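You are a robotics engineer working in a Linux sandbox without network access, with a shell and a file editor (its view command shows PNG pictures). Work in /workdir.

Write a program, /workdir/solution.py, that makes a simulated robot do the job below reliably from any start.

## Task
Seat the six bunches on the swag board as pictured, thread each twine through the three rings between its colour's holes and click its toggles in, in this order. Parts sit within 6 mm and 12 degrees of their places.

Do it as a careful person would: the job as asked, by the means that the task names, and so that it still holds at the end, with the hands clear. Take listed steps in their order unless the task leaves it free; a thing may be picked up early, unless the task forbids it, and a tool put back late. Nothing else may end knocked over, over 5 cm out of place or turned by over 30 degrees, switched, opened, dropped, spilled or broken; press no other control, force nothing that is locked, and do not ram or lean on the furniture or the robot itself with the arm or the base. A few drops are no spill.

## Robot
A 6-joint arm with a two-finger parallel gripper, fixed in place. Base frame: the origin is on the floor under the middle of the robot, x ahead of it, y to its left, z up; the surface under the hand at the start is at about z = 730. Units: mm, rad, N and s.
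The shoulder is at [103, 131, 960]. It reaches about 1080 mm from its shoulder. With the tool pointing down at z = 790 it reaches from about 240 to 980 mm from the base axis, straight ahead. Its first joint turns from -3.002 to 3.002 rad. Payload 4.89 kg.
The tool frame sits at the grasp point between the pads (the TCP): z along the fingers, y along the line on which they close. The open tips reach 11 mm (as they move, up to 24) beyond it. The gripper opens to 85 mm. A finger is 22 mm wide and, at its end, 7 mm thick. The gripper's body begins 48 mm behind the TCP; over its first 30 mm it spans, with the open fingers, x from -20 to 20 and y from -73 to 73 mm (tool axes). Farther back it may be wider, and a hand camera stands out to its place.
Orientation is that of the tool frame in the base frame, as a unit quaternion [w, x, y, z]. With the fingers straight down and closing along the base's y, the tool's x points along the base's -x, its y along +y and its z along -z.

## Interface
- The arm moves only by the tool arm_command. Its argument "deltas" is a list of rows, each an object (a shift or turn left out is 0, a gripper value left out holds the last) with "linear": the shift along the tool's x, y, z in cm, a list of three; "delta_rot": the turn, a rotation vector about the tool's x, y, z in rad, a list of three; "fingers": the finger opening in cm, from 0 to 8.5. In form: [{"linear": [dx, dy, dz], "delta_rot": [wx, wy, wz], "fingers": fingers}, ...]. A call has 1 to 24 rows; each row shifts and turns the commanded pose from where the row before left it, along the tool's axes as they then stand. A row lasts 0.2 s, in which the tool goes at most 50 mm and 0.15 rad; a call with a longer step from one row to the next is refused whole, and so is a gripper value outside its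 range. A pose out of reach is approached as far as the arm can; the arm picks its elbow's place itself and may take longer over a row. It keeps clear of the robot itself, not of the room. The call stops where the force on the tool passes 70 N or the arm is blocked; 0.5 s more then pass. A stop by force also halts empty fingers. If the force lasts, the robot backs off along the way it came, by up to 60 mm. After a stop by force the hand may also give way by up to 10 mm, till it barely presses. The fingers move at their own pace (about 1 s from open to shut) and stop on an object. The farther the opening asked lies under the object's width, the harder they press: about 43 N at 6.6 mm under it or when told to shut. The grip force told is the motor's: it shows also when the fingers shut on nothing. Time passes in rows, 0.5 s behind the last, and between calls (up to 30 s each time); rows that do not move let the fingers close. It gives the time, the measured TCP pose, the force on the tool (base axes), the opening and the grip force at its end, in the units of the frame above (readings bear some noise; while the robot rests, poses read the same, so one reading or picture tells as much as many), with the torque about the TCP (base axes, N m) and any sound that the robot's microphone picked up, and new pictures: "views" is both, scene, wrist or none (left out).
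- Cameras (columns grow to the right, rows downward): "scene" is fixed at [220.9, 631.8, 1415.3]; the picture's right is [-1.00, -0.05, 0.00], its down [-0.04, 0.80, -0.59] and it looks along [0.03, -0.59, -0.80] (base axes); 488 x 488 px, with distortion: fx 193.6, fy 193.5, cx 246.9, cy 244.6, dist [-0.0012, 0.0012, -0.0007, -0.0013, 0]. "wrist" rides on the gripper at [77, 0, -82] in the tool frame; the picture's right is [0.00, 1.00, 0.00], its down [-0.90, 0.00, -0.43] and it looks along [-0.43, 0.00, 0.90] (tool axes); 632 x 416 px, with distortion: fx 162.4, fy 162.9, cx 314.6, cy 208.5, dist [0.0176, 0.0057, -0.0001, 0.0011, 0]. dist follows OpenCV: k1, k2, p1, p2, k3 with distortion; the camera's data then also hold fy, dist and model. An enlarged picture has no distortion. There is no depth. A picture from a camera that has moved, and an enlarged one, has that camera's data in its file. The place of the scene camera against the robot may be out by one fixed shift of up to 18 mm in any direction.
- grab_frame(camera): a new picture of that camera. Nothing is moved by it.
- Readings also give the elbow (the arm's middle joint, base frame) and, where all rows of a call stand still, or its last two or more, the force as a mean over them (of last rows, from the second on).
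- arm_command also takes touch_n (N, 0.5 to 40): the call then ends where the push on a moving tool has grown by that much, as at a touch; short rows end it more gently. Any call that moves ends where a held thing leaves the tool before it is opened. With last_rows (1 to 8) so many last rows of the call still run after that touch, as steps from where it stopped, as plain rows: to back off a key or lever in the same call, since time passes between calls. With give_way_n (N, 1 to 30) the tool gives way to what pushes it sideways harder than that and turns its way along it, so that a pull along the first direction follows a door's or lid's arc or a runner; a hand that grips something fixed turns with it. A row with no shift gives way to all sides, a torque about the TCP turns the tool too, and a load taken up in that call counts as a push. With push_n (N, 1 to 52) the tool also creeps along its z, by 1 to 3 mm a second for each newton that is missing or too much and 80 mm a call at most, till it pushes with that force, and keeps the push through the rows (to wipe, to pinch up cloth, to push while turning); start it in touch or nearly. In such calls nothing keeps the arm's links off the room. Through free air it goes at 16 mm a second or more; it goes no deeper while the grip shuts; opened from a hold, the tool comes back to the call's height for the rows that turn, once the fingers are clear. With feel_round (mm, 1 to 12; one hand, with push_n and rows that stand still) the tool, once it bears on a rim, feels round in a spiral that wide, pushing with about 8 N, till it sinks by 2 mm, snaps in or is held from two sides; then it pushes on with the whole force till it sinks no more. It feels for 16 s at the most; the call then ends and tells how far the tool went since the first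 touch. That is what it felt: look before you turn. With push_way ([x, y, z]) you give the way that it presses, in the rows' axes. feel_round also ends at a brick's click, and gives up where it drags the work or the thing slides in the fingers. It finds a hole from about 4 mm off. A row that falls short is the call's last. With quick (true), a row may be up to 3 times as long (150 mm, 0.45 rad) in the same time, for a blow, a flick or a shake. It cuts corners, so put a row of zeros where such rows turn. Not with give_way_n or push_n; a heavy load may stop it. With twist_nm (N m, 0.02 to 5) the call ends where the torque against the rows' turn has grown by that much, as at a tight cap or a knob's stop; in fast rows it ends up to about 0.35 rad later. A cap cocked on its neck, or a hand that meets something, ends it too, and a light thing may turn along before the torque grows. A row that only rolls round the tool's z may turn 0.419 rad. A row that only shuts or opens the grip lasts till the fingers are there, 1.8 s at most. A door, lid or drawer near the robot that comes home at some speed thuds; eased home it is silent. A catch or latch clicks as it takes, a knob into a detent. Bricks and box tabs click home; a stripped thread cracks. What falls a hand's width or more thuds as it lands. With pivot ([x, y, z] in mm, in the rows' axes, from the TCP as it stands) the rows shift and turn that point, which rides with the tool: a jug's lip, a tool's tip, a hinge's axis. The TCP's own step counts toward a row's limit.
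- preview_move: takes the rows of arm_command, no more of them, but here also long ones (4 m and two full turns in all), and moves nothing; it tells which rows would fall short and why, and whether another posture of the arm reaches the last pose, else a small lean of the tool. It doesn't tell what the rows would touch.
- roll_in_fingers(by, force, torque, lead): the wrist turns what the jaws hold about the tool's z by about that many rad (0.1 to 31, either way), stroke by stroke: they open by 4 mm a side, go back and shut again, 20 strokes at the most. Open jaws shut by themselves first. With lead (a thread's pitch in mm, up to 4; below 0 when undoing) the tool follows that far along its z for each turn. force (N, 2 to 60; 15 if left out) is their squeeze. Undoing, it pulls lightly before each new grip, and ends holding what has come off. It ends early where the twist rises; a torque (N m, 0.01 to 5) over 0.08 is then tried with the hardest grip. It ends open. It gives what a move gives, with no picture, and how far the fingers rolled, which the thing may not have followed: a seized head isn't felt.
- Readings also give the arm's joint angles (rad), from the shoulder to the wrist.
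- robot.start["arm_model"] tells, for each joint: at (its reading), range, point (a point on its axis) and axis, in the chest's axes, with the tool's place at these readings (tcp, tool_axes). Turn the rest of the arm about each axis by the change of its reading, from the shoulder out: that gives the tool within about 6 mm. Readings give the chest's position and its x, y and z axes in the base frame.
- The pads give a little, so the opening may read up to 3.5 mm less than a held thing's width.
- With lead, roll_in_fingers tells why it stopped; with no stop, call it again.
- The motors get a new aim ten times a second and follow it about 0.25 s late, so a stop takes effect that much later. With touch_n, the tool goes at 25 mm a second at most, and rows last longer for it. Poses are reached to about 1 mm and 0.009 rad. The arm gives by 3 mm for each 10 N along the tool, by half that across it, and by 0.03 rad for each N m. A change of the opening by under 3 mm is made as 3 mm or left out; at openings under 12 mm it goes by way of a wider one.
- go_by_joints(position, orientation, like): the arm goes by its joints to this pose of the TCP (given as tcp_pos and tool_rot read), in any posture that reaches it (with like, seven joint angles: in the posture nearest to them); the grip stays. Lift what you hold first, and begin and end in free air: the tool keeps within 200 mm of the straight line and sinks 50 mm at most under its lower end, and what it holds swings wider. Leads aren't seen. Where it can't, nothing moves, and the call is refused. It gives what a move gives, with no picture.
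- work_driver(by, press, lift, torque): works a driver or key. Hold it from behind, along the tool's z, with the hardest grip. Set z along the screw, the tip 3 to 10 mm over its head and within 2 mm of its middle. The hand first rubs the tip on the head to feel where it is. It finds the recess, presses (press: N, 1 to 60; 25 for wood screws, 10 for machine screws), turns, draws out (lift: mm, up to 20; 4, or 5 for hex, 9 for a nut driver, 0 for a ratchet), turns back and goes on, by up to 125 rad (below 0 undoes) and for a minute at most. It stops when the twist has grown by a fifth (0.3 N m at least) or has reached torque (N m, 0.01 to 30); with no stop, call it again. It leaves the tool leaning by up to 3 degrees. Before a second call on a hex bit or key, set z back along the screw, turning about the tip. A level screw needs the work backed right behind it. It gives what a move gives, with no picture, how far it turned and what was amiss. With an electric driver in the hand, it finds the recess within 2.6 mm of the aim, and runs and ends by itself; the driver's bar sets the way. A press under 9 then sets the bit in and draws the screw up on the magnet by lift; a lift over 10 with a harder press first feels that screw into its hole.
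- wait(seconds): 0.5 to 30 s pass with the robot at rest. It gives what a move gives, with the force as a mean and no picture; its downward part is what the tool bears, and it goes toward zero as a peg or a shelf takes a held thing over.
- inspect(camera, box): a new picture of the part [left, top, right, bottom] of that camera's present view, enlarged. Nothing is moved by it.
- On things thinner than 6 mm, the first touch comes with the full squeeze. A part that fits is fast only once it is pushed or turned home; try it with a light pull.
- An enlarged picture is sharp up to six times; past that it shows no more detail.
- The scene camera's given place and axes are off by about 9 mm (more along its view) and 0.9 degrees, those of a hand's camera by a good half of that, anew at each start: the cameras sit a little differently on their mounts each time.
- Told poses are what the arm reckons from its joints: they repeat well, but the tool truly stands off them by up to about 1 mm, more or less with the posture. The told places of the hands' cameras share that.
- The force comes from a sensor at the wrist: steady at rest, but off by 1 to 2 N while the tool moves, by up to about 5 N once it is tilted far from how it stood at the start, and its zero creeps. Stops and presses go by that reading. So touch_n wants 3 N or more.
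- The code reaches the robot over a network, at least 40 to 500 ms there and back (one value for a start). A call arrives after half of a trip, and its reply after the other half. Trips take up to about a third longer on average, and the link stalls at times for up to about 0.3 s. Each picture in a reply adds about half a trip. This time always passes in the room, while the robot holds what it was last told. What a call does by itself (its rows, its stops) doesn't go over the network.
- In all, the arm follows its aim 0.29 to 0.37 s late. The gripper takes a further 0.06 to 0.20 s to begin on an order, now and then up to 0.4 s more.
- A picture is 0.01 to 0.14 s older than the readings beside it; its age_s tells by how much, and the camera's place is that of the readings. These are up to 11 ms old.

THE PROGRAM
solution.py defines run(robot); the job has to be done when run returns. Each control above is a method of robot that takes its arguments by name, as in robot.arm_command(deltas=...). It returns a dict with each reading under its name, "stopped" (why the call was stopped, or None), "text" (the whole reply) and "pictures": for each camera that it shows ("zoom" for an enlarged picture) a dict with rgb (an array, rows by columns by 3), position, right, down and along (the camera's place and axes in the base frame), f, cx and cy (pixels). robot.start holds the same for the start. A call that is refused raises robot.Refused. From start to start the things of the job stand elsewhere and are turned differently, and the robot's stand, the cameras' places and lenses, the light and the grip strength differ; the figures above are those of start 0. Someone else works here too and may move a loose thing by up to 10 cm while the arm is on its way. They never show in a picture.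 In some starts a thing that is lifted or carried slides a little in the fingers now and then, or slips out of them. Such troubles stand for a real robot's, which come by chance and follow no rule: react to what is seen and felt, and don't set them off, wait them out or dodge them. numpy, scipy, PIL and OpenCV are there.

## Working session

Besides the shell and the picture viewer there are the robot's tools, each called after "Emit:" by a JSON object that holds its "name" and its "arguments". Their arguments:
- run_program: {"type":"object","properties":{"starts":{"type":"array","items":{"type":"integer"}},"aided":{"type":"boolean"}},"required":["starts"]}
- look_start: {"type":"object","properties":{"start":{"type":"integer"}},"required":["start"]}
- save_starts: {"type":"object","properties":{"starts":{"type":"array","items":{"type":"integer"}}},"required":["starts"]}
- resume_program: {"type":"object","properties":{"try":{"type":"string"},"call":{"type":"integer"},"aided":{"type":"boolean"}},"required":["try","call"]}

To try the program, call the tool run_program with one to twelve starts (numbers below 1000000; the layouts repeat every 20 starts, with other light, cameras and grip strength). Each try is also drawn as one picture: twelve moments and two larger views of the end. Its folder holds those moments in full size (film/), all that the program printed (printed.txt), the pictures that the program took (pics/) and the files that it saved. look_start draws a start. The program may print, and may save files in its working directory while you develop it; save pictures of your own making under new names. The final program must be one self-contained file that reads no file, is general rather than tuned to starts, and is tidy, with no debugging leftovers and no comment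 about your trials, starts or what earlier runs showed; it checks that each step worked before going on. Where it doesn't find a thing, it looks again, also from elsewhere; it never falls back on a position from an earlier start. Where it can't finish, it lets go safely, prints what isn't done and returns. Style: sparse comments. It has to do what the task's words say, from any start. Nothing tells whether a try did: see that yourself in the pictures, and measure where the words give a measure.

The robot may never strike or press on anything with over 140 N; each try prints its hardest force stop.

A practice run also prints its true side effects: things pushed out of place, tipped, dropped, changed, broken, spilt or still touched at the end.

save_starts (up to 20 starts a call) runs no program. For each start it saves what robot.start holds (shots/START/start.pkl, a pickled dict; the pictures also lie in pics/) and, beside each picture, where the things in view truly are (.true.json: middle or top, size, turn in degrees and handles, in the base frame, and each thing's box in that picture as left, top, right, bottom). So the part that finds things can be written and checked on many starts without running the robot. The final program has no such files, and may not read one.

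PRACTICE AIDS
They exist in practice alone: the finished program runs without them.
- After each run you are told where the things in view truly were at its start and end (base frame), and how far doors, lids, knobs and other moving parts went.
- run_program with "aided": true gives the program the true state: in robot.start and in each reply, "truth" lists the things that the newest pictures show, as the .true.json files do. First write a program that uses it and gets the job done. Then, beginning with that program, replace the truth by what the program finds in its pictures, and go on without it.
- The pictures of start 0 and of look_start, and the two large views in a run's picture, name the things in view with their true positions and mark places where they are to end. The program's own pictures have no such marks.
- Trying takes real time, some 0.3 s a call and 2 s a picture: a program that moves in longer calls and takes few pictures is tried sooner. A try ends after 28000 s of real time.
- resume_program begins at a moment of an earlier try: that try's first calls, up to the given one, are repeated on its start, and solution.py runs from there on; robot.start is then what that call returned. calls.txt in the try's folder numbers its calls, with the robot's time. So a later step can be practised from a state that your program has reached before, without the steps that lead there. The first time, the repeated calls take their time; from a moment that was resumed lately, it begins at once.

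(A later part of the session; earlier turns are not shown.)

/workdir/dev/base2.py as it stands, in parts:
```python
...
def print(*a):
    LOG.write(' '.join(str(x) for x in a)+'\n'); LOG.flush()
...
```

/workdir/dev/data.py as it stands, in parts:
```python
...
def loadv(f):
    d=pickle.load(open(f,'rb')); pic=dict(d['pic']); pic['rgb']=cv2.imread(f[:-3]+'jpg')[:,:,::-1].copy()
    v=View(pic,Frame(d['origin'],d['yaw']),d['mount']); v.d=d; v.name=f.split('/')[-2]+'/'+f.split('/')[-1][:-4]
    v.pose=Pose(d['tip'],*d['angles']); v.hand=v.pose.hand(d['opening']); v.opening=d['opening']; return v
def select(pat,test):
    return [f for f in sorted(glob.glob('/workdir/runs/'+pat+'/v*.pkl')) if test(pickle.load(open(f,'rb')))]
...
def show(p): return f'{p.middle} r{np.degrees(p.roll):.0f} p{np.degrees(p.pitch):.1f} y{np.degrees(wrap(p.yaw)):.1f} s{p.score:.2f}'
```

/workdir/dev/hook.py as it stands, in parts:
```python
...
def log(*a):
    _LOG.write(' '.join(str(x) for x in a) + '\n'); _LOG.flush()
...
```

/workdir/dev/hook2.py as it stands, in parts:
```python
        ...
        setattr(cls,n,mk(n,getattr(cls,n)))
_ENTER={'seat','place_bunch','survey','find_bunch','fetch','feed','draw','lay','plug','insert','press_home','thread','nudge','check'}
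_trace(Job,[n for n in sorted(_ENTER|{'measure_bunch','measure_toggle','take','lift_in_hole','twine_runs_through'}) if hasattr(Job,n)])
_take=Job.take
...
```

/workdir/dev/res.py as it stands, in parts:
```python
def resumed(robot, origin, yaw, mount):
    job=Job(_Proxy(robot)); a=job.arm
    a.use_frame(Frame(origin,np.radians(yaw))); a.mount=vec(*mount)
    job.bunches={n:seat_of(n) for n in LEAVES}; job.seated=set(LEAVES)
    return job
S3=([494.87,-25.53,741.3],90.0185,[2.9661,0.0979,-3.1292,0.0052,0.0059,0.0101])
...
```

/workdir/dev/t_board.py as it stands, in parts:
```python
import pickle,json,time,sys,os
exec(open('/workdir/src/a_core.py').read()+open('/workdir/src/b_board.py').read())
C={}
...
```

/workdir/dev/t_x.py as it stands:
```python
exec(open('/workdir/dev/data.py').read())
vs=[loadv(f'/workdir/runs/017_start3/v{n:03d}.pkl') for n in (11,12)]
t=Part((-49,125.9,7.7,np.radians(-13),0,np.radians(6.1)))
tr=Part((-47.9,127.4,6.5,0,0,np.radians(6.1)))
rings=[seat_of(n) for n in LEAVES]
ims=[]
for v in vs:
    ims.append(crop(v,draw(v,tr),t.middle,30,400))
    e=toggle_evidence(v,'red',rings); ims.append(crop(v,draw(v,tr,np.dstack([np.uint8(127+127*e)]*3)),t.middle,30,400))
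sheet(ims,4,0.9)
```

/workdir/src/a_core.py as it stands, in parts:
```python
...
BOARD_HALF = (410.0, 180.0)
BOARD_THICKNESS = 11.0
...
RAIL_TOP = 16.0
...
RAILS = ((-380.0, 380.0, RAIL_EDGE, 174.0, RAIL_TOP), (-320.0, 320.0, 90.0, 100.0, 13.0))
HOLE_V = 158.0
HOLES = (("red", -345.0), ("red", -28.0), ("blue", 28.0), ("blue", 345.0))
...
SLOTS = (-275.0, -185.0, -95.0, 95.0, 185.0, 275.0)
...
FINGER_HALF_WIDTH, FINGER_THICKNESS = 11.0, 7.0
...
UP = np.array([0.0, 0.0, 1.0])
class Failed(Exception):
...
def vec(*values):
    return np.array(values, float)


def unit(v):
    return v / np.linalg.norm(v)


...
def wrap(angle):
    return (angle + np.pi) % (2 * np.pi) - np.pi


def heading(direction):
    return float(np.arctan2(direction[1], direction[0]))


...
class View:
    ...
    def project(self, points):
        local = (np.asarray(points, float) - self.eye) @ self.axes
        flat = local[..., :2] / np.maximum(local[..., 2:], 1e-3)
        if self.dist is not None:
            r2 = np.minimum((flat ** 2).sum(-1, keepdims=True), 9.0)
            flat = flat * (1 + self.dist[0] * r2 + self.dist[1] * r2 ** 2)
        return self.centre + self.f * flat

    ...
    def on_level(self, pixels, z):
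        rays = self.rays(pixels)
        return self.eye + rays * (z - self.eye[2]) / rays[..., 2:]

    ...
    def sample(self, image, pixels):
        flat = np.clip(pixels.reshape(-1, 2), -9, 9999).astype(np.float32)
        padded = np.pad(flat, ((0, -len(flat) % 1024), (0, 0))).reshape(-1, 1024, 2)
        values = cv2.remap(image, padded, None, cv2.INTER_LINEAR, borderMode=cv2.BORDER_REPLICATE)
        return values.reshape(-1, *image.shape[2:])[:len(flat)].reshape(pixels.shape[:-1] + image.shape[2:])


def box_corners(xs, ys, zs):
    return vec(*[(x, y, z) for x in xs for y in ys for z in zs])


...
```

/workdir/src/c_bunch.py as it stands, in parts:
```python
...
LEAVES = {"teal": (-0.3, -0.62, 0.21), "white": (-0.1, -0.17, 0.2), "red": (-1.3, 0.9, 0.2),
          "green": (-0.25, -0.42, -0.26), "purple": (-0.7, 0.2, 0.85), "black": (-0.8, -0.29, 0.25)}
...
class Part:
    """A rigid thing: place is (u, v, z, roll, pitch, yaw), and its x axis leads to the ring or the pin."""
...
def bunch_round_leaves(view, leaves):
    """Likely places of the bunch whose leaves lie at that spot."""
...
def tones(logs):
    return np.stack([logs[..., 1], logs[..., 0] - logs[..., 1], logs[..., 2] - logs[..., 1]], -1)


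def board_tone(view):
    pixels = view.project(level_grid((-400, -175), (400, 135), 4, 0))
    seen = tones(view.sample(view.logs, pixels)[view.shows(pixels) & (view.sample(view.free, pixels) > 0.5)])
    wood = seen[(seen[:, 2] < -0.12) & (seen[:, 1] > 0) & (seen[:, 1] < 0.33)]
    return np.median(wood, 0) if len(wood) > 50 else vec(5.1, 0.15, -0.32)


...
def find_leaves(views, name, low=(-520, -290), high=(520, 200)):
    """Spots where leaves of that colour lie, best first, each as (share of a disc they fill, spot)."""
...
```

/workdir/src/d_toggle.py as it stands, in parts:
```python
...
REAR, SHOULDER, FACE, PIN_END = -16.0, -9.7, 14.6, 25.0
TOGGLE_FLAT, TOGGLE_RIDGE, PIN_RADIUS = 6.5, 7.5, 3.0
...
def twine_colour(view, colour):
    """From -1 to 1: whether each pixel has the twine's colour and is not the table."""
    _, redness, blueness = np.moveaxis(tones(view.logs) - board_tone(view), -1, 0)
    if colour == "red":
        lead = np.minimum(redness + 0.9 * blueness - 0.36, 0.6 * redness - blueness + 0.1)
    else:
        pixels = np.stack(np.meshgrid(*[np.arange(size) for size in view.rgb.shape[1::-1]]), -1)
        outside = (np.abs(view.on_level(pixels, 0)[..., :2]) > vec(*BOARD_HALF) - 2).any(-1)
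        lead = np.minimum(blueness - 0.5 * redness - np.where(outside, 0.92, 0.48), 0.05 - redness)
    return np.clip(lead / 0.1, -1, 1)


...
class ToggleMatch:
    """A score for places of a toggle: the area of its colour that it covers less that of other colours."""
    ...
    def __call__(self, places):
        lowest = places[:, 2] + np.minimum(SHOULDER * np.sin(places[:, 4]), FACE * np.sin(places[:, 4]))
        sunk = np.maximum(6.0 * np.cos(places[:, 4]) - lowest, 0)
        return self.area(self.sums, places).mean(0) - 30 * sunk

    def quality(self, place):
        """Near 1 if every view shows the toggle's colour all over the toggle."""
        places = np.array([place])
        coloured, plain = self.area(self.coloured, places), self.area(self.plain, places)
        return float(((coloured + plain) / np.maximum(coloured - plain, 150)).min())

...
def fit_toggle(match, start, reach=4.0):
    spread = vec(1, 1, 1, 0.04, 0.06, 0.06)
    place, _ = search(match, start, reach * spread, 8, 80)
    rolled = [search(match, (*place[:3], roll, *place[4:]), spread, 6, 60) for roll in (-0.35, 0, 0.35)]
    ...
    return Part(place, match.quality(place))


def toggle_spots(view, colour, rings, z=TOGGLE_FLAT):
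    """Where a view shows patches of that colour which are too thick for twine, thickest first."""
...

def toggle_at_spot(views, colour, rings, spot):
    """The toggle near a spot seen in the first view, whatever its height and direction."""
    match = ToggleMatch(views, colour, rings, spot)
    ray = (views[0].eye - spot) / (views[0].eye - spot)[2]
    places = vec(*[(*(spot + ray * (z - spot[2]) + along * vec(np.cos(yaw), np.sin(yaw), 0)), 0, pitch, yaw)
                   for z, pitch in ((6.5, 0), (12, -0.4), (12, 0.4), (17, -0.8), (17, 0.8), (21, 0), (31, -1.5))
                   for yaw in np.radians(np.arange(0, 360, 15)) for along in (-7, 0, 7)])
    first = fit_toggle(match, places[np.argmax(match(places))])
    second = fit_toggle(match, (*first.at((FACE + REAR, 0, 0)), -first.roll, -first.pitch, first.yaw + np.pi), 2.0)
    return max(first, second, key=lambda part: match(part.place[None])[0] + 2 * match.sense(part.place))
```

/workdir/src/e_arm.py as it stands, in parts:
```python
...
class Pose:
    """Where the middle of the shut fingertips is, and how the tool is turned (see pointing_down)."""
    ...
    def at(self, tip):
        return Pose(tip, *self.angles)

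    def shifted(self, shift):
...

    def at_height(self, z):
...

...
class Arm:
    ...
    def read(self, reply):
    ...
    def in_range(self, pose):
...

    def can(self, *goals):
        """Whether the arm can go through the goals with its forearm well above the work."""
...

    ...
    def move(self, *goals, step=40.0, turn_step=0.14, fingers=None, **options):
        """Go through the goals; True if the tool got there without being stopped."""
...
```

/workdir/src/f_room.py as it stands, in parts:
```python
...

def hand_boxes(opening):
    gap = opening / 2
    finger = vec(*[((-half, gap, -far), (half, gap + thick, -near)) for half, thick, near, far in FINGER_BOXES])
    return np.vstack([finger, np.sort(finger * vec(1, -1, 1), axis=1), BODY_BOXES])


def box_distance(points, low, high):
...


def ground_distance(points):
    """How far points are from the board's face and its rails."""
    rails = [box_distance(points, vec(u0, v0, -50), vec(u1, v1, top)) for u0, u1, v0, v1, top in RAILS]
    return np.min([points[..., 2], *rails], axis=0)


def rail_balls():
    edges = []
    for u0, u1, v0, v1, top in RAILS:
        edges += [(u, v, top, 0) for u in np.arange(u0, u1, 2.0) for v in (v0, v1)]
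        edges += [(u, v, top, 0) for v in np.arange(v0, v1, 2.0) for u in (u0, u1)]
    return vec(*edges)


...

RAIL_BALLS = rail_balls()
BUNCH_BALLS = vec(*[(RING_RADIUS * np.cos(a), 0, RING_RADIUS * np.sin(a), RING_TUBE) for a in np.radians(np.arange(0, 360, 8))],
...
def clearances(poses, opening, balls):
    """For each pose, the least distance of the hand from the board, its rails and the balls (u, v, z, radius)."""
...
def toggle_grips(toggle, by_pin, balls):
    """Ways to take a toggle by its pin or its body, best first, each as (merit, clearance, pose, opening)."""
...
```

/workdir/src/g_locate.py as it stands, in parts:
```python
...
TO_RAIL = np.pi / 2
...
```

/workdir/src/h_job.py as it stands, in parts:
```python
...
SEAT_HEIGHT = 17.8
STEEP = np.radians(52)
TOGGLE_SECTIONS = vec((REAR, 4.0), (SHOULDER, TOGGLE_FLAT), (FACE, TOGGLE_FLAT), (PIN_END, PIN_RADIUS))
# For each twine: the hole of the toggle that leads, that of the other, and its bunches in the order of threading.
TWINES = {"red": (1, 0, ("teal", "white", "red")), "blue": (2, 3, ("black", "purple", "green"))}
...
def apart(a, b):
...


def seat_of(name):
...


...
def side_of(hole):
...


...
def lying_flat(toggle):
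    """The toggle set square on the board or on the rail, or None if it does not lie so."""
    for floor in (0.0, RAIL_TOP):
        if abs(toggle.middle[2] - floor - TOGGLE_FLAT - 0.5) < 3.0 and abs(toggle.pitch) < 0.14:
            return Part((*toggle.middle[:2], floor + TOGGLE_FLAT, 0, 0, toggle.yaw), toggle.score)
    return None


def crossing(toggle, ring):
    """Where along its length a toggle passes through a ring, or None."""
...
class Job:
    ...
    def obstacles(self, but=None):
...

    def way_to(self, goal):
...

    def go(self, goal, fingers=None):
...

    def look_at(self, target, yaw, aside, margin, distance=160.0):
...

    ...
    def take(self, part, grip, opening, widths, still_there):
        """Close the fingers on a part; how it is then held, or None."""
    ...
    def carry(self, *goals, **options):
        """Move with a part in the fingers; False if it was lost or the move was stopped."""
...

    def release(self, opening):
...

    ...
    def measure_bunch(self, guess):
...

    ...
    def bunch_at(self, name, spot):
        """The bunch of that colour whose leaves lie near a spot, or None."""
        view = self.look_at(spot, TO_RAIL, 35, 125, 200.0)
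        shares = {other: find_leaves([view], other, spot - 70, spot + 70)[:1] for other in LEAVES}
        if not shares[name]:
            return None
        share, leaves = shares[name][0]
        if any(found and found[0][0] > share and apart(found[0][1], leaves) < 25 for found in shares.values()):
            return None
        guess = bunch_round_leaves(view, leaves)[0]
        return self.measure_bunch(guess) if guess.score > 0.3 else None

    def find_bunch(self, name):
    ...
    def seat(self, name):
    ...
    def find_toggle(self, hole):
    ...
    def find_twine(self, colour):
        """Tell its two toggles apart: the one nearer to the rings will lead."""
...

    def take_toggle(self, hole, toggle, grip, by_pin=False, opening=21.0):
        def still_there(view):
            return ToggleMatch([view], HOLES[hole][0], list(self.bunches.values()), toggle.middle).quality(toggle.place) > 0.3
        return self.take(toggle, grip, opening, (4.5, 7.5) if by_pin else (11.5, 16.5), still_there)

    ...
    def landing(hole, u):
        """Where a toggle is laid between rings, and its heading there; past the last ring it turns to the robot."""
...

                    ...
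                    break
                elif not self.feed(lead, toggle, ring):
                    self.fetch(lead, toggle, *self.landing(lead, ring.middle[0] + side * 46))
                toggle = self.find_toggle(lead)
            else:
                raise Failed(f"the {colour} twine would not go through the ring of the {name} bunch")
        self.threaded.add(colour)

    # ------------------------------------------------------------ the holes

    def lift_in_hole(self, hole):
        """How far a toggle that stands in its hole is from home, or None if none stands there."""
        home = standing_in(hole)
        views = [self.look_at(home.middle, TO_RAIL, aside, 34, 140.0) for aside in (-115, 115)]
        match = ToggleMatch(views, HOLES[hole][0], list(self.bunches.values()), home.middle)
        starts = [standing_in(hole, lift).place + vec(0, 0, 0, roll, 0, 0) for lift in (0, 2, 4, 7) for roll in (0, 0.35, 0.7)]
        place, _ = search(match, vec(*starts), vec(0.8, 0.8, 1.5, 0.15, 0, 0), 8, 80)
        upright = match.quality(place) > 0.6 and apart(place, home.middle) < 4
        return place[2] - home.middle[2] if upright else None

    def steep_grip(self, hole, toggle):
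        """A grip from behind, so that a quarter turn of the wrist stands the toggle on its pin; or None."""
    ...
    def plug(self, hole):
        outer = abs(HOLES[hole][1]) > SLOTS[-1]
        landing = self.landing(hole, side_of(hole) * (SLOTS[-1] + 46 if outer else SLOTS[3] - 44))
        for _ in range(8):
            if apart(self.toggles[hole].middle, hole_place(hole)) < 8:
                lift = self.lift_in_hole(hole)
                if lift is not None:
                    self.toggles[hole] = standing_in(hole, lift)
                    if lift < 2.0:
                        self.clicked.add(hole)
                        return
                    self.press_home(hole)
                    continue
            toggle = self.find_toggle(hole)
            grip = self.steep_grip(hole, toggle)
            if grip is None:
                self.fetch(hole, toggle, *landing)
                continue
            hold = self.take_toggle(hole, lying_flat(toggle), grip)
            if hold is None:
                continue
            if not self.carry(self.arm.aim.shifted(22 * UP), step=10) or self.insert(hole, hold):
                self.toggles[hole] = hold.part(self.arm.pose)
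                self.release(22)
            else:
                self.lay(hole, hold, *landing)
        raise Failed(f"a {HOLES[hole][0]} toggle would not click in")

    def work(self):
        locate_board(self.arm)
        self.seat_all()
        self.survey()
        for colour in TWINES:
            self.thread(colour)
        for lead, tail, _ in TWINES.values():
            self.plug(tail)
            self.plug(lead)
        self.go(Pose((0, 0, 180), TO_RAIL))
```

View /workdir/pics/a.png

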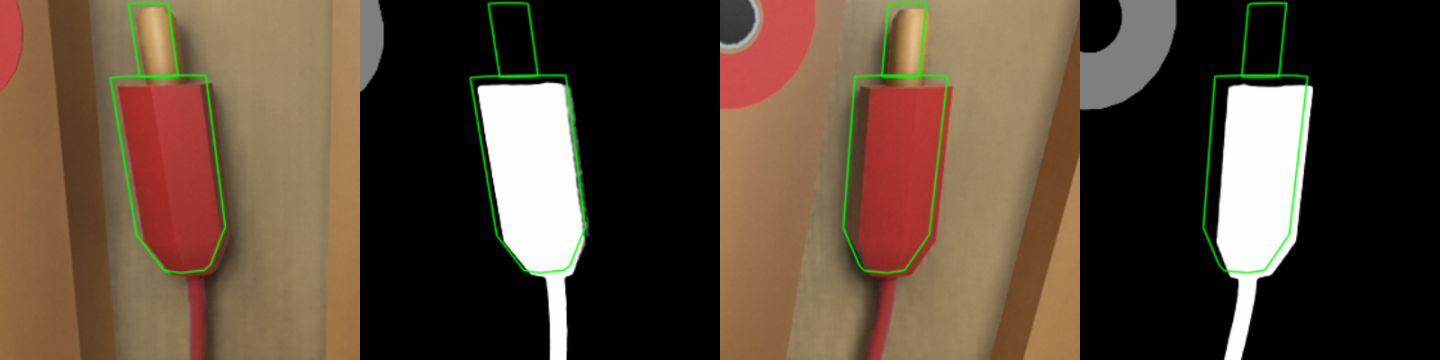

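```bash
cd /workdir && cat >> dev/t_x.py <<'E'
np.set_printoptions(precision=2)
for v in vs:
    pts=tr.at([(2,y,0) for y in np.arange(-14,14.1,1.0)])
    px=v.project(pts); T=tones(v.sample(v.logs,px))-board_tone(v)
    print(board_tone(v))
    for p,c,t_ in zip(px,v.sample(v.rgb,px),T): print(c,t_,round(float(t_[1]+0.9*t_[2]-0.36),2),round(float(0.6*t_[1]-t_[2]+0.1),2),end=' | ')
    print()
E
python3 dev/t_x.py | cut -c1-1700; cat dev/t_tog.py
```

```text
[ 4.95  0.13 -0.29]
[144 125  92] [-0.07  0.01  0.  ] -0.35 0.1 | [145 126  93] [-0.07  0.    0.  ] -0.35 0.1 | [130 113  83] [-0.17  0.01  0.01] -0.34 0.09 | [127 107  82] [-0.23  0.02  0.03] -0.31 0.08 | [110  94  71] [-0.34  0.01  0.02] -0.32 0.08 | [90 75 56] [-0.55  0.04  0.03] -0.29 0.1 | [90 53 37] [-0.86  0.33 -0.02] -0.05 0.32 | [93 54 36] [-0.87  0.4  -0.02] 0.03 0.36 | [159  55  51] [-0.82  0.84  0.21] 0.67 0.39 | [166  55  51] [-0.83  0.89  0.22] 0.74 0.41 | [168  56  53] [-0.81  0.89  0.24] 0.75 0.4 | [169  57  53] [-0.81  0.89  0.23] 0.74 0.41 | [170  57  53] [-0.81  0.89  0.22] 0.73 0.41 | [170  57  53] [-0.81  0.89  0.22] 0.74 0.41 | [171  58  54] [-0.79  0.89  0.22] 0.72 0.41 | [174  59  56] [-0.78  0.89  0.24] 0.75 0.39 | [169  47  42] [-0.99  1.06  0.19] 0.88 0.55 | [165  46  40] [-1.01  1.06  0.18] 0.86 0.56 | [161  44  40] [-1.03  1.06  0.2 ] 0.88 0.54 | [161  44  40] [-1.03  1.06  0.19] 0.87 0.55 | [156  44  40] [-1.03  1.03  0.2 ] 0.84 0.52 | [142  98  77] [-0.38  0.27  0.06] -0.04 0.2 | [122 107  82] [-0.23  0.    0.04] -0.33 0.06 | [121 105  80] [-0.25  0.    0.03] -0.33 0.07 | [109  97  73] [-0.32 -0.01  0.03] -0.34 0.06 | [101  88  66] [-0.4  -0.    0.02] -0.34 0.07 | [96 66 39] [-0.64  0.2  -0.16] -0.31 0.38 | [93 63 36] [-0.72  0.23 -0.2 ] -0.31 0.44 | [92 60 35] [-0.75  0.26 -0.18] -0.27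 0.44 | 
[ 4.98  0.13 -0.3 ]
[154 134  97] [-0.04 -0.   -0.01] -0.37 0.11 | [152 132  97] [-0.06  0.    0.  ] -0.35 0.1 | [152 132  97] [-0.06  0.    0.  ] -0.36 0.1 | [152 132  97] [-0.05  0.    0.  ] -0.35 0.1 | [149 129  94] [-0.07  0.   -0.  ] -0.36 0.1 | [160 121  91] [-0.18  0.17  0.03] -0.16 0.17 | [171  54  47] [-0.9   0.96  0.19] 0.77 0.48 | [173  54  48] [-0.89  0.96  0.19] 0.77 0.48 | [178  56  51] [-0.87  0.96  0.21] 0.79 0.47 | [176  54  49] [-0.88  0.97  0.21] 0.8 0.47 | [177  55  50] [-0.87  0.96  0.2 ] 0.78 0.48 | [176  53  48] [-0.91  0.99  0.21] 0.82 0.49 | [174  52  47] [-0.91  0.99  0.21] 0.82 0.49 | [170  51  45] [-0.94  1.    0.2 ] 0.82 0.49 | [170  52  46] [-0.92  0.98  0.19] 0.79 0.5 | [168  50  46] [-0.96  1.    0.22] 0.84 0.48 | [165  50  45] [-0.96  0.99  0.21] 0.82 0.49 | [163  50  46] [-0.96  0.97  0.21] 0.8 0.47 | [163  50  46] [-0.96  0.96  0.22] 0.79 0.46 | [82 53 35] [-0.92  0.33 -0.04] -0.07 0.34 | [78 58 41] [-0.83  0.14 -0.02] -0.24 0.2 | [82 71 53] [-0.64  0.01  0.04] -0.32 0.07 | [97 85 65] [-0.47 -0.    0.05] -0.32 0.05 | [114  99  76] [-0.32  0.    0.05] -0.32 0.05 | [126 110  84] [-0.23 -0.    0.04] -0.33 0.06 | [128 114  87] [-0.2  -0.01  0.04] -0.34 0.05 | [135 115  86] [-0.19  0.03  0.03] -0.31 0.09 | [146 111  81] [-0.22  0.13  0.  ] -0.23 0.18 | [147 112  82] [-0.22  0.13  0.  ] -0.23 0.17 | 
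exec(open('/workdir/dev/data.py').read())
rings=[Part((u,129,17.8,0,0,np.pi/2)) for u in SLOTS]
fs=select('011_start3',lambda d:d['who'].endswith('see'))
ims=[]
for i in range(12):
    vs=[loadv(f) for f in fs[2*i:2*i+2]]
    c=vs[0].on_level(vec(316,208),10); colour='blue' if c[0]>0 else 'red'
    t0=time.time()
    sp=min(toggle_spots(vs[0],colour,rings,10),key=lambda p:np.linalg.norm(p-c))
    t=toggle_at_spot(vs,colour,rings,sp)
    T=min([x for x in vs[0].d['truth'] if 'toggle' in x[0]],key=lambda x:np.linalg.norm(x[1]-t.middle))
    print(vs[0].name,show(t),'err',t.at((4.5,0,0))-T[1],'true pitch',T[3]-90,T[2],'%.1fs'%(time.time()-t0))
    if i in (1,5,8,10):
      for v in vs:
        ims.append(crop(v,draw(v,t),t.middle)); e=toggle_evidence(v,colour,rings); ims.append(crop(v,draw(v,t,np.dstack([np.uint8(e*127+127)]*3)),t.middle))
sheet(ims,4,0.85)
```

```bash
cd /workdir && python3 - <<'E'
import re
s=open('src/d_toggle.py').read()
s=s.replace("""    return np.clip(lead / 0.1, -1, 1)
""","""    return np.clip(lead / 0.1, 0, 1) + np.clip((lead + BAND) / 0.08, -1, 0)
""")
open('src/d_toggle.py','w').write(s)
E
cat > dev/t_tog2.py <<'E'
exec(open('/workdir/dev/data.py').read())
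rings=[seat_of(n) for n in LEAVES]
pairs=[]
for run in sys.argv[1].split(','):
    fs=select(run,lambda d:d['who'].endswith('measure_toggle/look_at'))
    for a,b in zip(fs,fs[1:]):
        if int(b[-7:-4])==int(a[-7:-4])+1 and (not pairs or pairs[-1][1]!=a): pairs.append((a,b))
for BAND in eval(sys.argv[2]):
  E=[]
  for a,b in pairs:
    vs=[loadv(a),loadv(b)]
    c=vs[0].on_level(vec(316,208),10); colour='blue' if c[0]>0 else 'red'
    sps=toggle_spots(vs[0],colour,rings,10)
    if not sps: continue
    sp=min(sps,key=lambda p:np.linalg.norm(p-c))
    t=toggle_at_spot(vs,colour,rings,sp)
    T=min([x for x in vs[0].d['truth'] if 'toggle' in x[0]],key=lambda x:np.linalg.norm(x[1]-t.middle))
    e=t.at((4.5,0,0))-T[1]; E.append([*e,np.degrees(t.pitch)-(T[3]-90),t.score])
    if len(sys.argv)>3: print(vs[0].name,show(t),'err',e,'true pitch',T[3]-90,T[2])
  E=np.array(E); np.set_printoptions(precision=2); print(BAND,len(E),'mean',E.mean(0),'sd',E.std(0),'min',E.min(0),'max',E.max(0))
E
python3 dev/t_tog2.py 017_start3,016_start3,016_start0,016_start1 "[0,0.1,0.14]"
```

```text
0 35 mean [-0.55 -0.52  1.11  0.44  0.93] sd [0.64 0.79 0.91 1.58 0.06] min [-1.84 -1.52 -0.79 -1.86  0.82] max [0.84 1.04 3.98 7.91 0.99]
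0.1 35 mean [-0.55 -0.51  1.15  0.25  0.96] sd [0.63 0.78 0.97 1.5  0.03] min [-1.83 -1.62 -0.87 -2.03  0.87] max [0.84 1.04 4.08 7.61 0.99]
0.14 35 mean [-0.55 -0.49  1.18  0.    0.97] sd [0.61 0.75 0.95 1.54 0.02] min [-1.76 -1.53 -0.9  -2.25  0.91] max [0.74 1.06 4.18 7.15 1.  ]
```

```bash
cd /workdir && python3 dev/t_tog2.py 017_start3 "[0.1,0.16]" v
```

```text
017_start3/v001 [-49.4 126.5   7.8] r-19 p0.6 y14.6 s0.93 err [-0.6 -1.2  2.1] true pitch 0 105
017_start3/v003 [-49.1 126.3   8.5] r-18 p-1.1 y13.1 s0.91 err [-0.3 -1.5  2.7] true pitch 0 103
017_start3/v005 [-49.  126.3   8. ] r-18 p-0.5 y13.0 s0.92 err [-0.2 -1.6  2.3] true pitch 0 103
017_start3/v007 [-49.6 126.8   8. ] r-18 p-0.4 y11.3 s0.92 err [-0.7 -1.2  2.3] true pitch 0 101
017_start3/v009 [-48.9 126.    7.8] r-15 p0.4 y5.9 s0.91 err [-1.  -1.4  2.2] true pitch 0 96
017_start3/v011 [-49.  125.8   8.3] r-18 p0.4 y6.1 s0.92 err [-1.1 -1.6  2.6] true pitch 0 96
0.1 6 mean [-0.66 -1.43  2.36 -0.08  0.92] sd [0.33 0.16 0.21 0.6  0.01] min [-1.07 -1.62  2.15 -1.08  0.91] max [-0.22 -1.22  2.69  0.62  0.93]
017_start3/v001 [-49.4  126.66   7.76] r-21 p-0.2 y14.2 s0.97 err [-0.61 -1.12  2.05] true pitch 0 105
017_start3/v003 [-49.11 126.45   8.32] r-21 p-1.0 y13.0 s0.96 err [-0.3  -1.42  2.54] true pitch 0 103
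017_start3/v005 [-49.1  126.38   7.86] r-21 p0.6 y13.3 s0.97 err [-0.29 -1.47  2.21] true pitch 0 103
017_start3/v007 [-49.58 126.83   7.92] r-20 p-0.7 y11.4 s0.96 err [-0.74 -1.16  2.17] true pitch 0 101
017_start3/v009 [-48.92 126.02   8.22] r-22 p1.0 y6.1 s0.96 err [-1.01 -1.38  2.6 ] true pitch 0 96
017_start3/v011 [-48.98 125.87   8.34] r-20 p0.2 y6.3 s0.96 err [-1.08 -1.52  2.65] true pitch 0 96
0.16 6 mean [-0.67 -1.35  2.37 -0.    0.96] sd [0.31 0.15 0.24 0.7  0.  ] min [-1.08 -1.52  2.05 -0.98  0.96] max [-0.29 -1.12  2.65  1.02  0.97]
```

```bash
cd /workdir && python3 - <<'E'
s=open('src/d_toggle.py').read()
s=s.replace("(lead + BAND)","(lead + 0.1)")
s=s.replace("""        sunk = np.maximum(6.0 * np.cos(places[:, 4]) - lowest, 0)
""","""        sunk = np.maximum(floor_under(places) + 6.0 * np.cos(places[:, 4]) - lowest, 0)
""")
s=s.replace("""    second = fit_toggle(match, (*first.at((FACE + REAR, 0, 0)), -first.roll, -first.pitch, first.yaw + np.pi), 2.0)
""","""    second = fit_toggle(match, end_for_end(first).place, 2.0)
""")
s=s.replace('''def toggle_at_spot(''','''def end_for_end(toggle):
    """The same body with its pin where the twine is."""
    return Part((*toggle.at((FACE + REAR, 0, 0)), -toggle.roll, -toggle.pitch, toggle.yaw + np.pi), toggle.score)


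def toggle_at_spot(''')
s=s.replace("""for z, pitch in ((6.5, 0), (12, -0.4),""","""for z, pitch in ((floor_under(spot) + 6.5, 0), (12, -0.4),""")
s=s.replace("""(17, 0.8), (21, 0), (31, -1.5))
                   for yaw""","""(17, 0.8),
                                    (21, 0), (31, -1.5))
                   for yaw""")
open('src/d_toggle.py','w').write(s)

s=open('src/a_core.py').read()
s=s.replace('''def box_corners(''','''def floor_under(points):
    """The height of the board's face or, beside it, of the table."""
    return np.where((np.abs(points[..., :2]) < BOARD_HALF).all(-1), 0.0, -BOARD_THICKNESS)


def box_corners(''')
open('src/a_core.py','w').write(s)

s=open('src/f_room.py').read()
s=s.replace('''    """How far points are from the board's face and its rails."""
    rails = [box_distance(points, vec(u0, v0, -50), vec(u1, v1, top)) for u0, u1, v0, v1, top in RAILS]
    return np.min([points[..., 2], *rails], axis=0)
''','''    """How far points are from the table, the board and its rails."""
    blocks = [box_distance(points, vec(u0, v0, -50), vec(u1, v1, top)) for u0, u1, v0, v1, top in BLOCKS]
    return np.min([points[..., 2] + BOARD_THICKNESS, *blocks], axis=0)
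''')
s=s.replace("""    for u0, u1, v0, v1, top in RAILS:
        edges +=""","""    for u0, u1, v0, v1, top in BLOCKS:
        edges +=""")
s=s.replace("def rail_balls","def edge_balls").replace("RAIL_BALLS = rail_balls()","EDGE_BALLS = edge_balls()").replace("RAIL_BALLS","EDGE_BALLS")
s=s.replace("""

def hand_boxes(""","""BLOCKS = (*RAILS, (-BOARD_HALF[0], BOARD_HALF[0], -BOARD_HALF[1], BOARD_HALF[1], 0.0))


def hand_boxes(""")
open('src/f_room.py','w').write(s)
E
sed -n 1,14p src/f_room.py
```

```text
# ---------------------------------------------------------------- room for the hand

# Each finger as boxes: half width, thickness, and from where to where behind its tip.
FINGER_BOXES = vec((11, 6.6, 0, 38), (9.5, 12, 5.8, 21), (9.5, 13.4, 8.5, 21), (13.5, 19, 21, 30),
                   (14, 25, 30, 40), (19.5, 33, 40, 55), (20, 45, 55, 70))
# The gripper's body, the wrist and the camera, as (low, high) corners about the fingertips.
BODY_BOXES = vec(((-20, -68, -102), (20, 68, -70)), ((-42, -45, -300), (42, 45, -102)), ((45, -40, -130), (100, 40, -92)))
BLOCKS = (*RAILS, (-BOARD_HALF[0], BOARD_HALF[0], -BOARD_HALF[1], BOARD_HALF[1], 0.0))


def hand_boxes(opening):
    gap = opening / 2
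    finger = vec(*[((-half, gap, -far), (half, gap + thick, -near)) for half, thick, near, far in FINGER_BOXES])
    return np.vstack([finger, np.sort(finger * vec(1, -1, 1), axis=1), BODY_BOXES])
```

```bash
cd /workdir && python3 - <<'E'
s=open('src/h_job.py').read()
a=s.index("    def take_toggle("); b=s.index("    # ------------------------------------------------------------ the holes")
s=s[:a]+'''    def take_toggle(self, hole, toggle, grip, part="body", opening=21.0):
        def still_there(view):
            return ToggleMatch([view], HOLES[hole][0], list(self.bunches.values()), toggle.middle).quality(toggle.place) > 0.3
        return self.take(toggle, grip, opening, GRIP_WIDTHS[part], still_there)

    def let_toggle_go(self, hole, hold):
        self.toggles[hole] = hold.part(self.arm.pose)
        self.release(max(self.arm.opening + 4.5, 12))

    def best_grip(self, hole, toggle, parts, least_gap):
        """The best grip on one of those parts of a toggle that the arm can reach, as (pose, part, opening), or None."""
        balls = self.obstacles(hole)
        grips = [(*grip, part) for part in parts for grip in
                 toggle_grips(end_for_end(toggle) if part == "twine" else toggle, part != "body", balls)[:6]]
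        for _, gap, pose, opening, part in sorted(grips, key=lambda grip: -grip[0]):
            if gap > least_gap and self.arm.can(*self.way_to(self.arm.in_range(pose))):
                return pose, part, opening
        return None

    def landings(self, hole, u):
        """Where a toggle may be laid near u, each as (spot, heading), the best first."""
        side, rail = side_of(hole), vec(u, HOLE_V - 1.5, RAIL_TOP)
        if abs(u) > SLOTS[-1]:
            return [(vec(side * (SLOTS[-1] + 80), v, 0), TO_RAIL + side * turned) for v, turned in ((60, 0.9), (10, 0.4), (60, 1.5))]
        if abs(u) > SLOTS[3]:
            return [(rail, TO_RAIL + side * turned) for turned in (np.pi / 2, 1.9)]
        places = [(rail, TO_RAIL + side * 0.6), (rail, TO_RAIL + side * np.pi / 2),
                  (vec(side * 12, 50, 0), TO_RAIL + side * 0.3), (vec(0, 50, 0), TO_RAIL - side * 1.0)]
        return sorted(places, key=lambda place: self.steep_grip(hole, Part((*(place[0] + TOGGLE_FLAT * UP), 0, 0, place[1]))) is None)

    def way_down(self, hole, hold, spot, yaw):
        """Poses that bring a held toggle down on the level surface at a spot, with the least drop."""
        pitches = np.radians(np.arange(-32, 33, 4))
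        lifts = 0.4 - (np.sin(pitches)[:, None] * TOGGLE_SECTIONS[:, 0] - np.cos(pitches)[:, None] * TOGGLE_SECTIONS[:, 1]).min(1)
        poses = [hold.pose(spot + lift * UP, yaw, pitch) for lift, pitch in zip(lifts, pitches)]
        extra = np.maximum(1.2 - clearances(poses, self.arm.opening + 5, self.obstacles(hole)), 0)
        best = np.argmin(lifts + extra)
        down = self.arm.in_range(poses[best].shifted(extra[best] * UP))
        height = max(down.tip[2] + 9, self.arm.aim.tip[2], 52 * (apart(down.tip, self.arm.aim.tip) > 60))
        return [self.arm.aim.at_height(height), down.at_height(height), down.shifted(9 * UP), down]

    def lay(self, hole, hold, u):
        ways = [self.way_down(hole, hold, *landing) for landing in self.landings(hole, u)]
        *way, down = next((way for way in ways if self.arm.can(*way)), ways[-1])
        self.carry(*way, step=12)
        if self.arm.opening > 2:
            self.carry(down if apart(self.arm.aim.tip, down.tip) < 4 else self.arm.aim.at_height(down.tip[2]), step=4, touch_n=4)
        self.let_toggle_go(hole, hold)

    def tow(self, hole, toggle, length):
        """Draw a toggle backward by its twine; False if there is no room to take that."""
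        grip = self.best_grip(hole, toggle, ["twine"], -0.5)
        hold = grip and self.take_toggle(hole, toggle, *grip)
        if hold:
            back = vec(-np.sign(toggle.axis[0]) * length, 0, 0.7)
            back[1] = np.clip(CHANNEL_MIDDLE - toggle.at((REAR, 0, 0))[1], -0.2 * length, 0.2 * length)
            self.carry(self.arm.aim.shifted(back), step=3, touch_n=6)
            self.let_toggle_go(hole, hold)
        return grip is not None

    def shove(self, hole, toggle):
        """Push a toggle that lies between the rails toward their middle, with the slanted fingertips on its upper edge."""
        arm = self.arm
        ends = toggle.at([(x, 0, 0) for x in (-3, 8)])
        off = ends[:, 1] - CHANNEL_MIDDLE
        point = ends.mean(0) if abs(off[0] - off[1]) < 1.5 else ends[np.abs(off).argmax()]
        out = np.sign(point[1] - CHANNEL_MIDDLE)
        wall, top = (RAILS[0][2], RAILS[0][4]) if out > 0 else (RAILS[1][3], RAILS[1][4])
        edge = point + vec(0, out * TOGGLE_RIDGE / 2 / max(abs(toggle.axis[0]), 0.5), TOGGLE_FLAT)
        pose = Pose(edge, TO_RAIL, -out * SHOVE_SLANT)
        across, along = pose.axes[:, 0] * out, pose.axes[:, 2]
        beyond = min(6.0, (vec(edge[0], wall, top) - edge) @ across - 0.9)
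        pose = pose.shifted((beyond - FINGER_HALF_WIDTH) * across)
        pose = max((pose.shifted(vec(shift, 0, 0)) for shift in (0, -3, 3, -6, 6, -9, 9)),
                   key=lambda pose: min(clearances([pose], 0, self.obstacles(hole))[0], 0.5))
        above = pose.shifted(-40 * along)
        if self.go(above, fingers=0) and arm.move(pose.shifted(-8 * along), step=8):
            arm.move(pose.shifted(3 * along), step=2, touch_n=3)
            arm.move(arm.aim.shifted(vec(0, CHANNEL_MIDDLE - point[1] - out, 0)), step=1.5, push_n=3)
            arm.aim = arm.pose
            self.toggles[hole] = Part(toggle.place + vec(0, CHANNEL_MIDDLE - point[1], 0, 0, 0, 0))
        arm.move(arm.aim.at_height(48), step=8)

    def make_room(self, hole, toggle):
        """Shift a toggle that the fingers cannot take where it lies."""
        if not RAILS[1][3] < toggle.middle[1] < RAILS[0][2]:
            if not self.tow(hole, toggle, 25):
                raise Failed(f"a {HOLES[hole][0]} toggle lies where the fingers cannot take it")
            return
        for ring in self.bunches.values():
            ahead = (ring.middle[0] - toggle.middle[0]) * np.sign(toggle.axis[0])
            wanted = 8 if ahead < 5 else 44
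            if -12 < ahead < wanted - 2 and self.tow(hole, toggle, wanted - ahead):
                return
        self.shove(hole, toggle)

    def fetch(self, hole, toggle, u, least_gap):
        """Take a toggle in whatever way there is room for, and lay it where it can be taken properly."""
        toggle = lying_flat(toggle) or toggle
        grip = self.best_grip(hole, toggle, ["body", "pin"], least_gap)
        if grip is None:
            return self.make_room(hole, toggle)
        hold = self.take_toggle(hole, toggle, *grip)
        if hold and self.carry(self.arm.aim.at_height(max(self.arm.aim.tip[2] + 8, 44)), step=10):
            self.lay(hole, hold, u)
        elif hold:
            self.let_toggle_go(hole, hold)

    def rear_grip(self, hole, toggle):
        """An upright grip that leaves the front of a toggle free to enter a ring; or None."""
        toggle = lying_flat(toggle)
        grip = toggle and Pose(toggle.at((0.5 - FINGER_HALF_WIDTH, 0, -3)), toggle.yaw)
        if grip and clearances([grip], 21, self.obstacles(hole))[0] > 0.5 and self.arm.can(*self.way_to(self.arm.in_range(grip))):
            return grip
        return None

    def feed(self, hole, toggle, grip, ring):
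        """Bring a toggle into a ring, pin first, and leave it resting on its rear; True if it got there."""
        arm, side = self.arm, side_of(hole)
        hold = self.take_toggle(hole, lying_flat(toggle), grip)
        if hold is None:
            return False
        ahead = heading((-side, 0))
        middle = vec(ring.middle[0] + side * REST_SHORT, ring.middle[1] - 0.3, RAIL_TOP + 4.3)
        before = hold.pose(middle + vec(31 * side, 0, 0), ahead)
        at_hand = apart(toggle.middle, vec(ring.middle[0] + side * 46, HOLE_V, 0)) < 18 and abs(wrap(toggle.yaw - ahead)) < 0.5
        height = 27 if at_hand else 49
        way = []
        if abs(ring.middle[0]) > SLOTS[-2] + 20 and toggle.middle[1] < 0:
            lane, height = side * (SLOTS[-1] + 75), 27 if abs(toggle.middle[0]) > SLOTS[-1] + 55 else 49
            way = [hold.pose(vec(lane, 0, height + 3), ahead + wrap(toggle.yaw - ahead) / 2),
                   hold.pose(vec(lane - 10 * side, middle[1] - 4, height + 3), ahead)]
        end = hold.pose(middle, ahead)
        entered = False
        if self.carry(arm.aim.at_height(height), step=10) and self.carry(*way, before.at_height(height), before, step=18):
            self.carry(end, step=4, touch_n=4)
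            entered = abs(arm.pose.tip[0] - end.tip[0]) < 3.0
        if not entered and arm.opening > 11:
            if apart(arm.aim.tip, end.tip) < 33:
                self.carry(before, before.at_height(30), step=8)
            self.lay(hole, hold, ring.middle[0] + side * 46)
        else:
            self.let_toggle_go(hole, hold)
        return entered

    def draw(self, hole, toggle, ring, least_gap):
        """Take a toggle that rests in a ring, draw it out on the side where it was taken and lay it on the rail."""
        arm = self.arm
        grip = self.best_grip(hole, toggle, ["pin"], least_gap) or self.best_grip(hole, toggle, ["body"], least_gap)
        if grip is None:
            return self.make_room(hole, toggle)
        hold = self.take_toggle(hole, toggle, *grip)
        if hold is None:
            return
        out = np.sign(grip[0].tip[0] - ring.middle[0])
        along = crossing(toggle, ring)
        length = along - REAR if out * toggle.axis[0] > 0 else PIN_END - along
        slope = unit(vec(out, 0, max(toggle.axis[2] * np.sign(out * toggle.axis[0]), 0)))
        start, clear = arm.aim, (length + 3) * slope + 3 * UP
        if (self.carry(start.shifted(4 * slope + 2 * UP), start.shifted(clear), step=5)
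                and self.carry(start.shifted(clear + vec(12 * out, 0, 0)).at_height(max(arm.aim.tip[2], 30)), step=6)):
            self.lay(hole, hold, ring.middle[0] + out * 44)
        else:
            self.let_toggle_go(hole, hold)

    def thread(self, colour):
        lead, _, names = TWINES[colour]
        side = side_of(lead)
        self.find_twine(colour)
        toggle = self.find_toggle(lead)
        for name in names:
            ring, entered = self.bunches[name], False
            for least_gap in LEAST_GAPS:
                if crossing(toggle, ring) is not None:
                    entered = True
                    self.draw(lead, toggle, ring, least_gap)
                elif entered and side * (toggle.middle[0] - ring.middle[0]) < 0:
                    break
                elif grip := self.rear_grip(lead, toggle):
                    entered = self.feed(lead, toggle, grip, ring)
                else:
                    entered = False
                    self.fetch(lead, toggle, ring.middle[0] + side * 46, least_gap)
                toggle = self.find_toggle(lead)
            else:
                raise Failed(f"the {colour} twine would not go through the ring of the {name} bunch")
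        self.threaded.add(colour)

'''+s[b:]
s=s.replace("apart(place, home.middle) < 4","apart(place[:3], home.middle) < 4")
s=s.replace('''STEEP = np.radians(52)
''','''STEEP, SHOVE_SLANT = np.radians(52), np.radians(28)
CHANNEL_MIDDLE = (RAILS[0][2] + RAILS[1][3]) / 2
REST_SHORT = 5.2
GRIP_WIDTHS = {"body": (11.5, 16.5), "pin": (4.5, 7.5), "twine": (1.2, 5.0)}
# The room asked for the fingers on successive attempts; now and then they may brush a rail.
LEAST_GAPS = (0.2, 0.2, 0.2, -1.0) * 5
''')
s=s.replace("for floor in (0.0, RAIL_TOP):","for floor in (floor_under(toggle.middle), RAIL_TOP):")
s=s.replace('''        landing = self.landing(hole, side_of(hole) * (SLOTS[-1] + 46 if outer else SLOTS[3] - 44))
        for _ in range(8):''','''        landing = side_of(hole) * (SLOTS[-1] + 46 if outer else SLOTS[3] - 44)
        self.clicked.discard(hole)
        for least_gap in LEAST_GAPS:''')
s=s.replace("self.fetch(hole, toggle, *landing)","self.fetch(hole, toggle, landing, least_gap)").replace("self.lay(hole, hold, *landing)","self.lay(hole, hold, landing)")
s=s.replace('''        view = self.look_at(spot, TO_RAIL, 35, 125, 200.0)
        shares = {other: find_leaves([view], other, spot - 70, spot + 70)[:1] for other in LEAVES}
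        if not shares[name]:
            return None
        share, leaves = shares[name][0]
        if any(found and found[0][0] > share and apart(found[0][1], leaves) < 25 for found in shares.values()):
            return None
        guess = bunch_round_leaves(view, leaves)[0]
        return self.measure_bunch(guess) if guess.score > 0.3 else None
''','''        for yaw in (TO_RAIL, -TO_RAIL):
            view = self.look_at(spot, yaw, 35, 125, 200.0)
            shares = {other: find_leaves([view], other, spot - 70, spot + 70)[:1] for other in LEAVES}
            if not shares[name]:
                return None
            share, leaves = shares[name][0]
            if any(found and found[0][0] > share and apart(found[0][1], leaves) < 25 for found in shares.values()):
                return None
            guess = bunch_round_leaves(view, leaves)[0]
            if guess.score > 0.3 and (bunch := self.measure_bunch(guess)):
                return bunch
        return None
''')
s=s.replace('''        for lead, tail, _ in TWINES.values():
            self.plug(tail)
            self.plug(lead)
''','''        for name in LEAVES:
            self.seat(name)
        for lead, tail, _ in TWINES.values():
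            self.plug(tail)
            self.plug(lead)
        for name in LEAVES:
            self.seat(name)
        for hole in range(len(HOLES)):
            self.plug(hole)
''')
open('src/h_job.py','w').write(s)
h=open('dev/hook2.py').read()
h=h.replace("'nudge','check'}","'tow','shove','make_room'}").replace("'lift_in_hole',","'lift_in_hole','best_grip',")
open('dev/hook2.py','w').write(h)
E
cat > dev/e10.py <<'E'
@guarded
def run(robot):
    job=resumed(robot,*S3); a=job.arm
    job.toggles={1:Part((-49.3,126.5,7.2,0,0,0.25)),0:Part((-386,-134,6.5,0,0,-TO_RAIL))}
    def recover():
        for gap in LEAST_GAPS[:6]:
            t=job.find_toggle(1)
            if t.middle[1]>145: return t
            job.fetch(1,t,-51,gap)
        raise Failed('no')
    def dropat(t,u,v,yaw):
        log('DROP',u,v,yaw)
        g=job.rear_grip(1,t); hold=job.take_toggle(1,lying_flat(t),g)
        p=hold.pose(vec(u,v,21),np.radians(yaw))
        job.carry(a.aim.at_height(40),p.at_height(40),p,step=12); job.let_toggle_go(1,hold)
    t=recover()
    dropat(t,-50,133.3,0); t=recover()
    dropat(t,-50,108,0); t=recover()
    dropat(t,-50,121,35); t=recover()
E
dev/mk e10
```

```text
(no output)
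```

Emit:
{"name": "resume_program", "arguments": {"try": "016_start3", "call": 238, "aided": true}}

```text
start 3: the program ran to its end; ended at 397 s after 38 calls; force stops 0; side effects: none; picture: runs/018_start3/film.png
truly, at the start (base frame, mm): ringed willow bunch middle [590.0, -78.0, 759.0], turned 90.0 degrees; ringed bud bunch middle [590.0, 132.0, 759.0], turned 90.0 degrees; ringed berry bunch middle [590.0, -288.0, 759.0], turned 90.0 degrees; ringed fern bunch middle [590.0, 238.0, 759.0], turned 90.0 degrees; ringed heather bunch middle [590.0, -182.0, 759.0], turned 90.0 degrees; ringed eucalyptus bunch middle [590.0, 28.0, 759.0], turned 90.0 degrees; red twine middle [495.0, -390.0, 743.0]; red toggle middle [633.0, -412.0, 747.0], turned 90.0 degrees; red toggle middle [633.0, -368.0, 747.0], turned 90.0 degrees; blue twine middle [495.0, 340.0, 743.0]; blue toggle middle [633.0, 362.0, 747.0], turned 90.0 degrees; blue toggle middle [633.0, 318.0, 747.0], turned 90.0 degrees; swag board middle [495.0, -25.0, 743.0], turned 90.0 degrees
truly, at the end (base frame, mm): ringed willow bunch middle [419.0, -301.0, 759.0], turned 90.0 degrees; ringed bud bunch middle [421.0, -210.0, 759.0], turned 91.0 degrees; ringed berry bunch middle [420.0, -121.0, 759.0], turned 89.0 degrees; ringed fern bunch middle [419.0, 70.0, 759.0], turned 90.0 degrees; ringed heather bunch middle [419.0, 159.0, 759.0], turned 90.0 degrees; ringed eucalyptus bunch middle [419.0, 249.0, 759.0], turned 90.0 degrees; red twine middle [437.0, -290.0, 747.0]; red toggle middle [634.0, -412.0, 747.0], turned 90.0 degrees; red toggle middle [366.0, -70.0, 747.0], turned -165.0 degrees; blue twine middle [495.0, 340.0, 743.0]; blue toggle middle [633.0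, 362.0, 747.0], turned 90.0 degrees; blue toggle middle [633.0, 318.0, 747.0], turned 90.0 degrees; swag board middle [495.0, -25.0, 743.0], turned 90.0 degrees
FAILED no
```

```bash
cd /workdir && dev/lg 018_start3 | cut -c1-150
```

```text
<< #4 measure_toggle = [-49.3 126.5 8.2] r-18 p0.2 y14.1 s0.93 | red toggle err [-0.5 -1.3 2.5] 105 90
>> #4 fetch 1 [-49.3 126.5 8.2] r-18 p0.2 y14.1 s0.93 -51 0.20
<< #4 best_grip = None
>> #4 make_room 1 [-49.3 126.5 6.5] r0 p0.0 y14.1 s0.93
>> #4 shove 1 [-49.3 126.5 6.5] r0 p0.0 y14.1 s0.93
#5 move [-41.5 146.4 50.8] [ 90. -28. 0.] err [-45.7 8.3 13.7] F [-0.5 -0.3 -0.1] o 0.0 STOP None 354.0
#6 move [-87.2 154.7 48. ] [ 44. -11. 0.] err [-0.1 -0.2 15.6] F [-0.6 -0.1 -0.2] o 0.0 STOP None 354.9
<< #10 measure_toggle = [-49.3 126.4 7.8] r-19 p0.3 y14.3 s0.94 | red toggle err [-0.6 -1.4 2.1] 105 90
>> #10 fetch 1 [-49.3 126.4 7.8] r-19 p0.3 y14.3 s0.94 -51 0.20
<< #10 best_grip = None
>> #10 make_room 1 [-49.3 126.4 6.5] r0 p0.0 y14.3 s0.94
>> #10 shove 1 [-49.3 126.4 6.5] r0 p0.0 y14.3 s0.94
#11 move [-41.6 146.4 50.8] [ 90. -28. 0.] err [-45.4 8.1 13.8] F [-0.2 -0.6 0.3] o 0.0 STOP None 362.7
#12 move [-87. 154.5 48. ] [ 44. -11. -0.] err [-0.1 0. 15.5] F [ 0.3 -0.9 0. ] o 0.0 STOP None 363.6
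<< #16 measure_toggle = [-49.3 126.7 8.1] r-18 p0.9 y14.5 s0.93 | red toggle err [-0.5 -1. 2.4] 105 90
>> #16 fetch 1 [-49.3 126.7 8.1] r-18 p0.9 y14.5 s0.93 -51 0.20
<< #16 best_grip = None
>> #16 make_room 1 [-49.3 126.7 6.5] r0 p0.0 y14.5 s0.93
>> #16 shove 1 [-49.3 126.7 6.5] r0 p0.0 y14.5 s0.93
#17 move [-41.6 146.5 50.9] [ 90. -28. 0.] err [-45.9 8.2 13.2] F [-0.7 -0.3 0.1] o 0.0 STOP None 371.2
#18 move [-87.4 154.6 48. ] [ 44. -11. 0.] err [-0. 0.1 15.1] F [-0.3 -0.1 0. ] o 0.0 STOP None 372.1
<< #22 measure_toggle = [-49.2 126.5 7.9] r-19 p0.2 y14.4 s0.93 | red toggle err [-0.5 -1.3 2.2] 105 90
>> #22 fetch 1 [-49.2 126.5 7.9] r-19 p0.2 y14.4 s0.93 -51 -1.00
<< #22 best_grip = None
>> #22 make_room 1 [-49.2 126.5 6.5] r0 p0.0 y14.4 s0.93
>> #22 shove 1 [-49.2 126.5 6.5] r0 p0.0 y14.4 s0.93
#23 move [-41.5 146.4 50.8] [ 90. -28. 0.] err [-46. 7.4 14.3] F [-0.9 0.4 0.7] o 0.0 STOP None 379.3
#24 move [-87.4 153.9 48. ] [ 44. -11. 0.] err [ 0. 0. 17.1] F [-0.8 0.5 0.6] o 0.0 STOP None 380.2
<< #28 measure_toggle = [-49.3 126.6 7.9] r-19 p0.6 y14.4 s0.93 | red toggle err [-0.5 -1.1 2.3] 105 90
>> #28 fetch 1 [-49.3 126.6 7.9] r-19 p0.6 y14.4 s0.93 -51 0.20
<< #28 best_grip = None
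>> #28 make_room 1 [-49.3 126.6 6.5] r0 p0.0 y14.4 s0.93
>> #28 shove 1 [-49.3 126.6 6.5] r0 p0.0 y14.4 s0.93
#29 move [-41.5 146.5 50.9] [ 90. -28. 0.] err [-45.7 8.2 13.9] F [-0.6 0. 0.1] o 0.0 STOP None 387.6
#30 move [-87.2 154.7 48. ] [ 44. -11. -0.] err [-0.1 0. 16.7] F [-0.7 0.1 0.1] o 0.0 STOP None 388.6
<< #34 measure_toggle = [-49.3 126.7 8.3] r-19 p1.0 y14.3 s0.92 | red toggle err [-0.5 -1.1 2.7] 105 90
>> #34 fetch 1 [-49.3 126.7 8.3] r-19 p1.0 y14.3 s0.92 -51 0.20
<< #34 best_grip = None
>> #34 make_room 1 [-49.3 126.7 6.5] r0 p0.0 y14.3 s0.92
>> #34 shove 1 [-49.3 126.7 6.5] r0 p0.0 y14.3 s0.92
#35 move [-41.5 146.5 50.9] [ 90. -28. 0.] err [-46.4 8.7 13.8] F [-0.7 -0.5 -0.1] o 0.0 STOP None 396.0
#36 move [-87.9 155.2 48. ] [ 44. -11. -0.] err [ 0. 0. 16.6] F [-0.8 -0.6 0.3] o 0.0 STOP None 396.9
FAILED no
```

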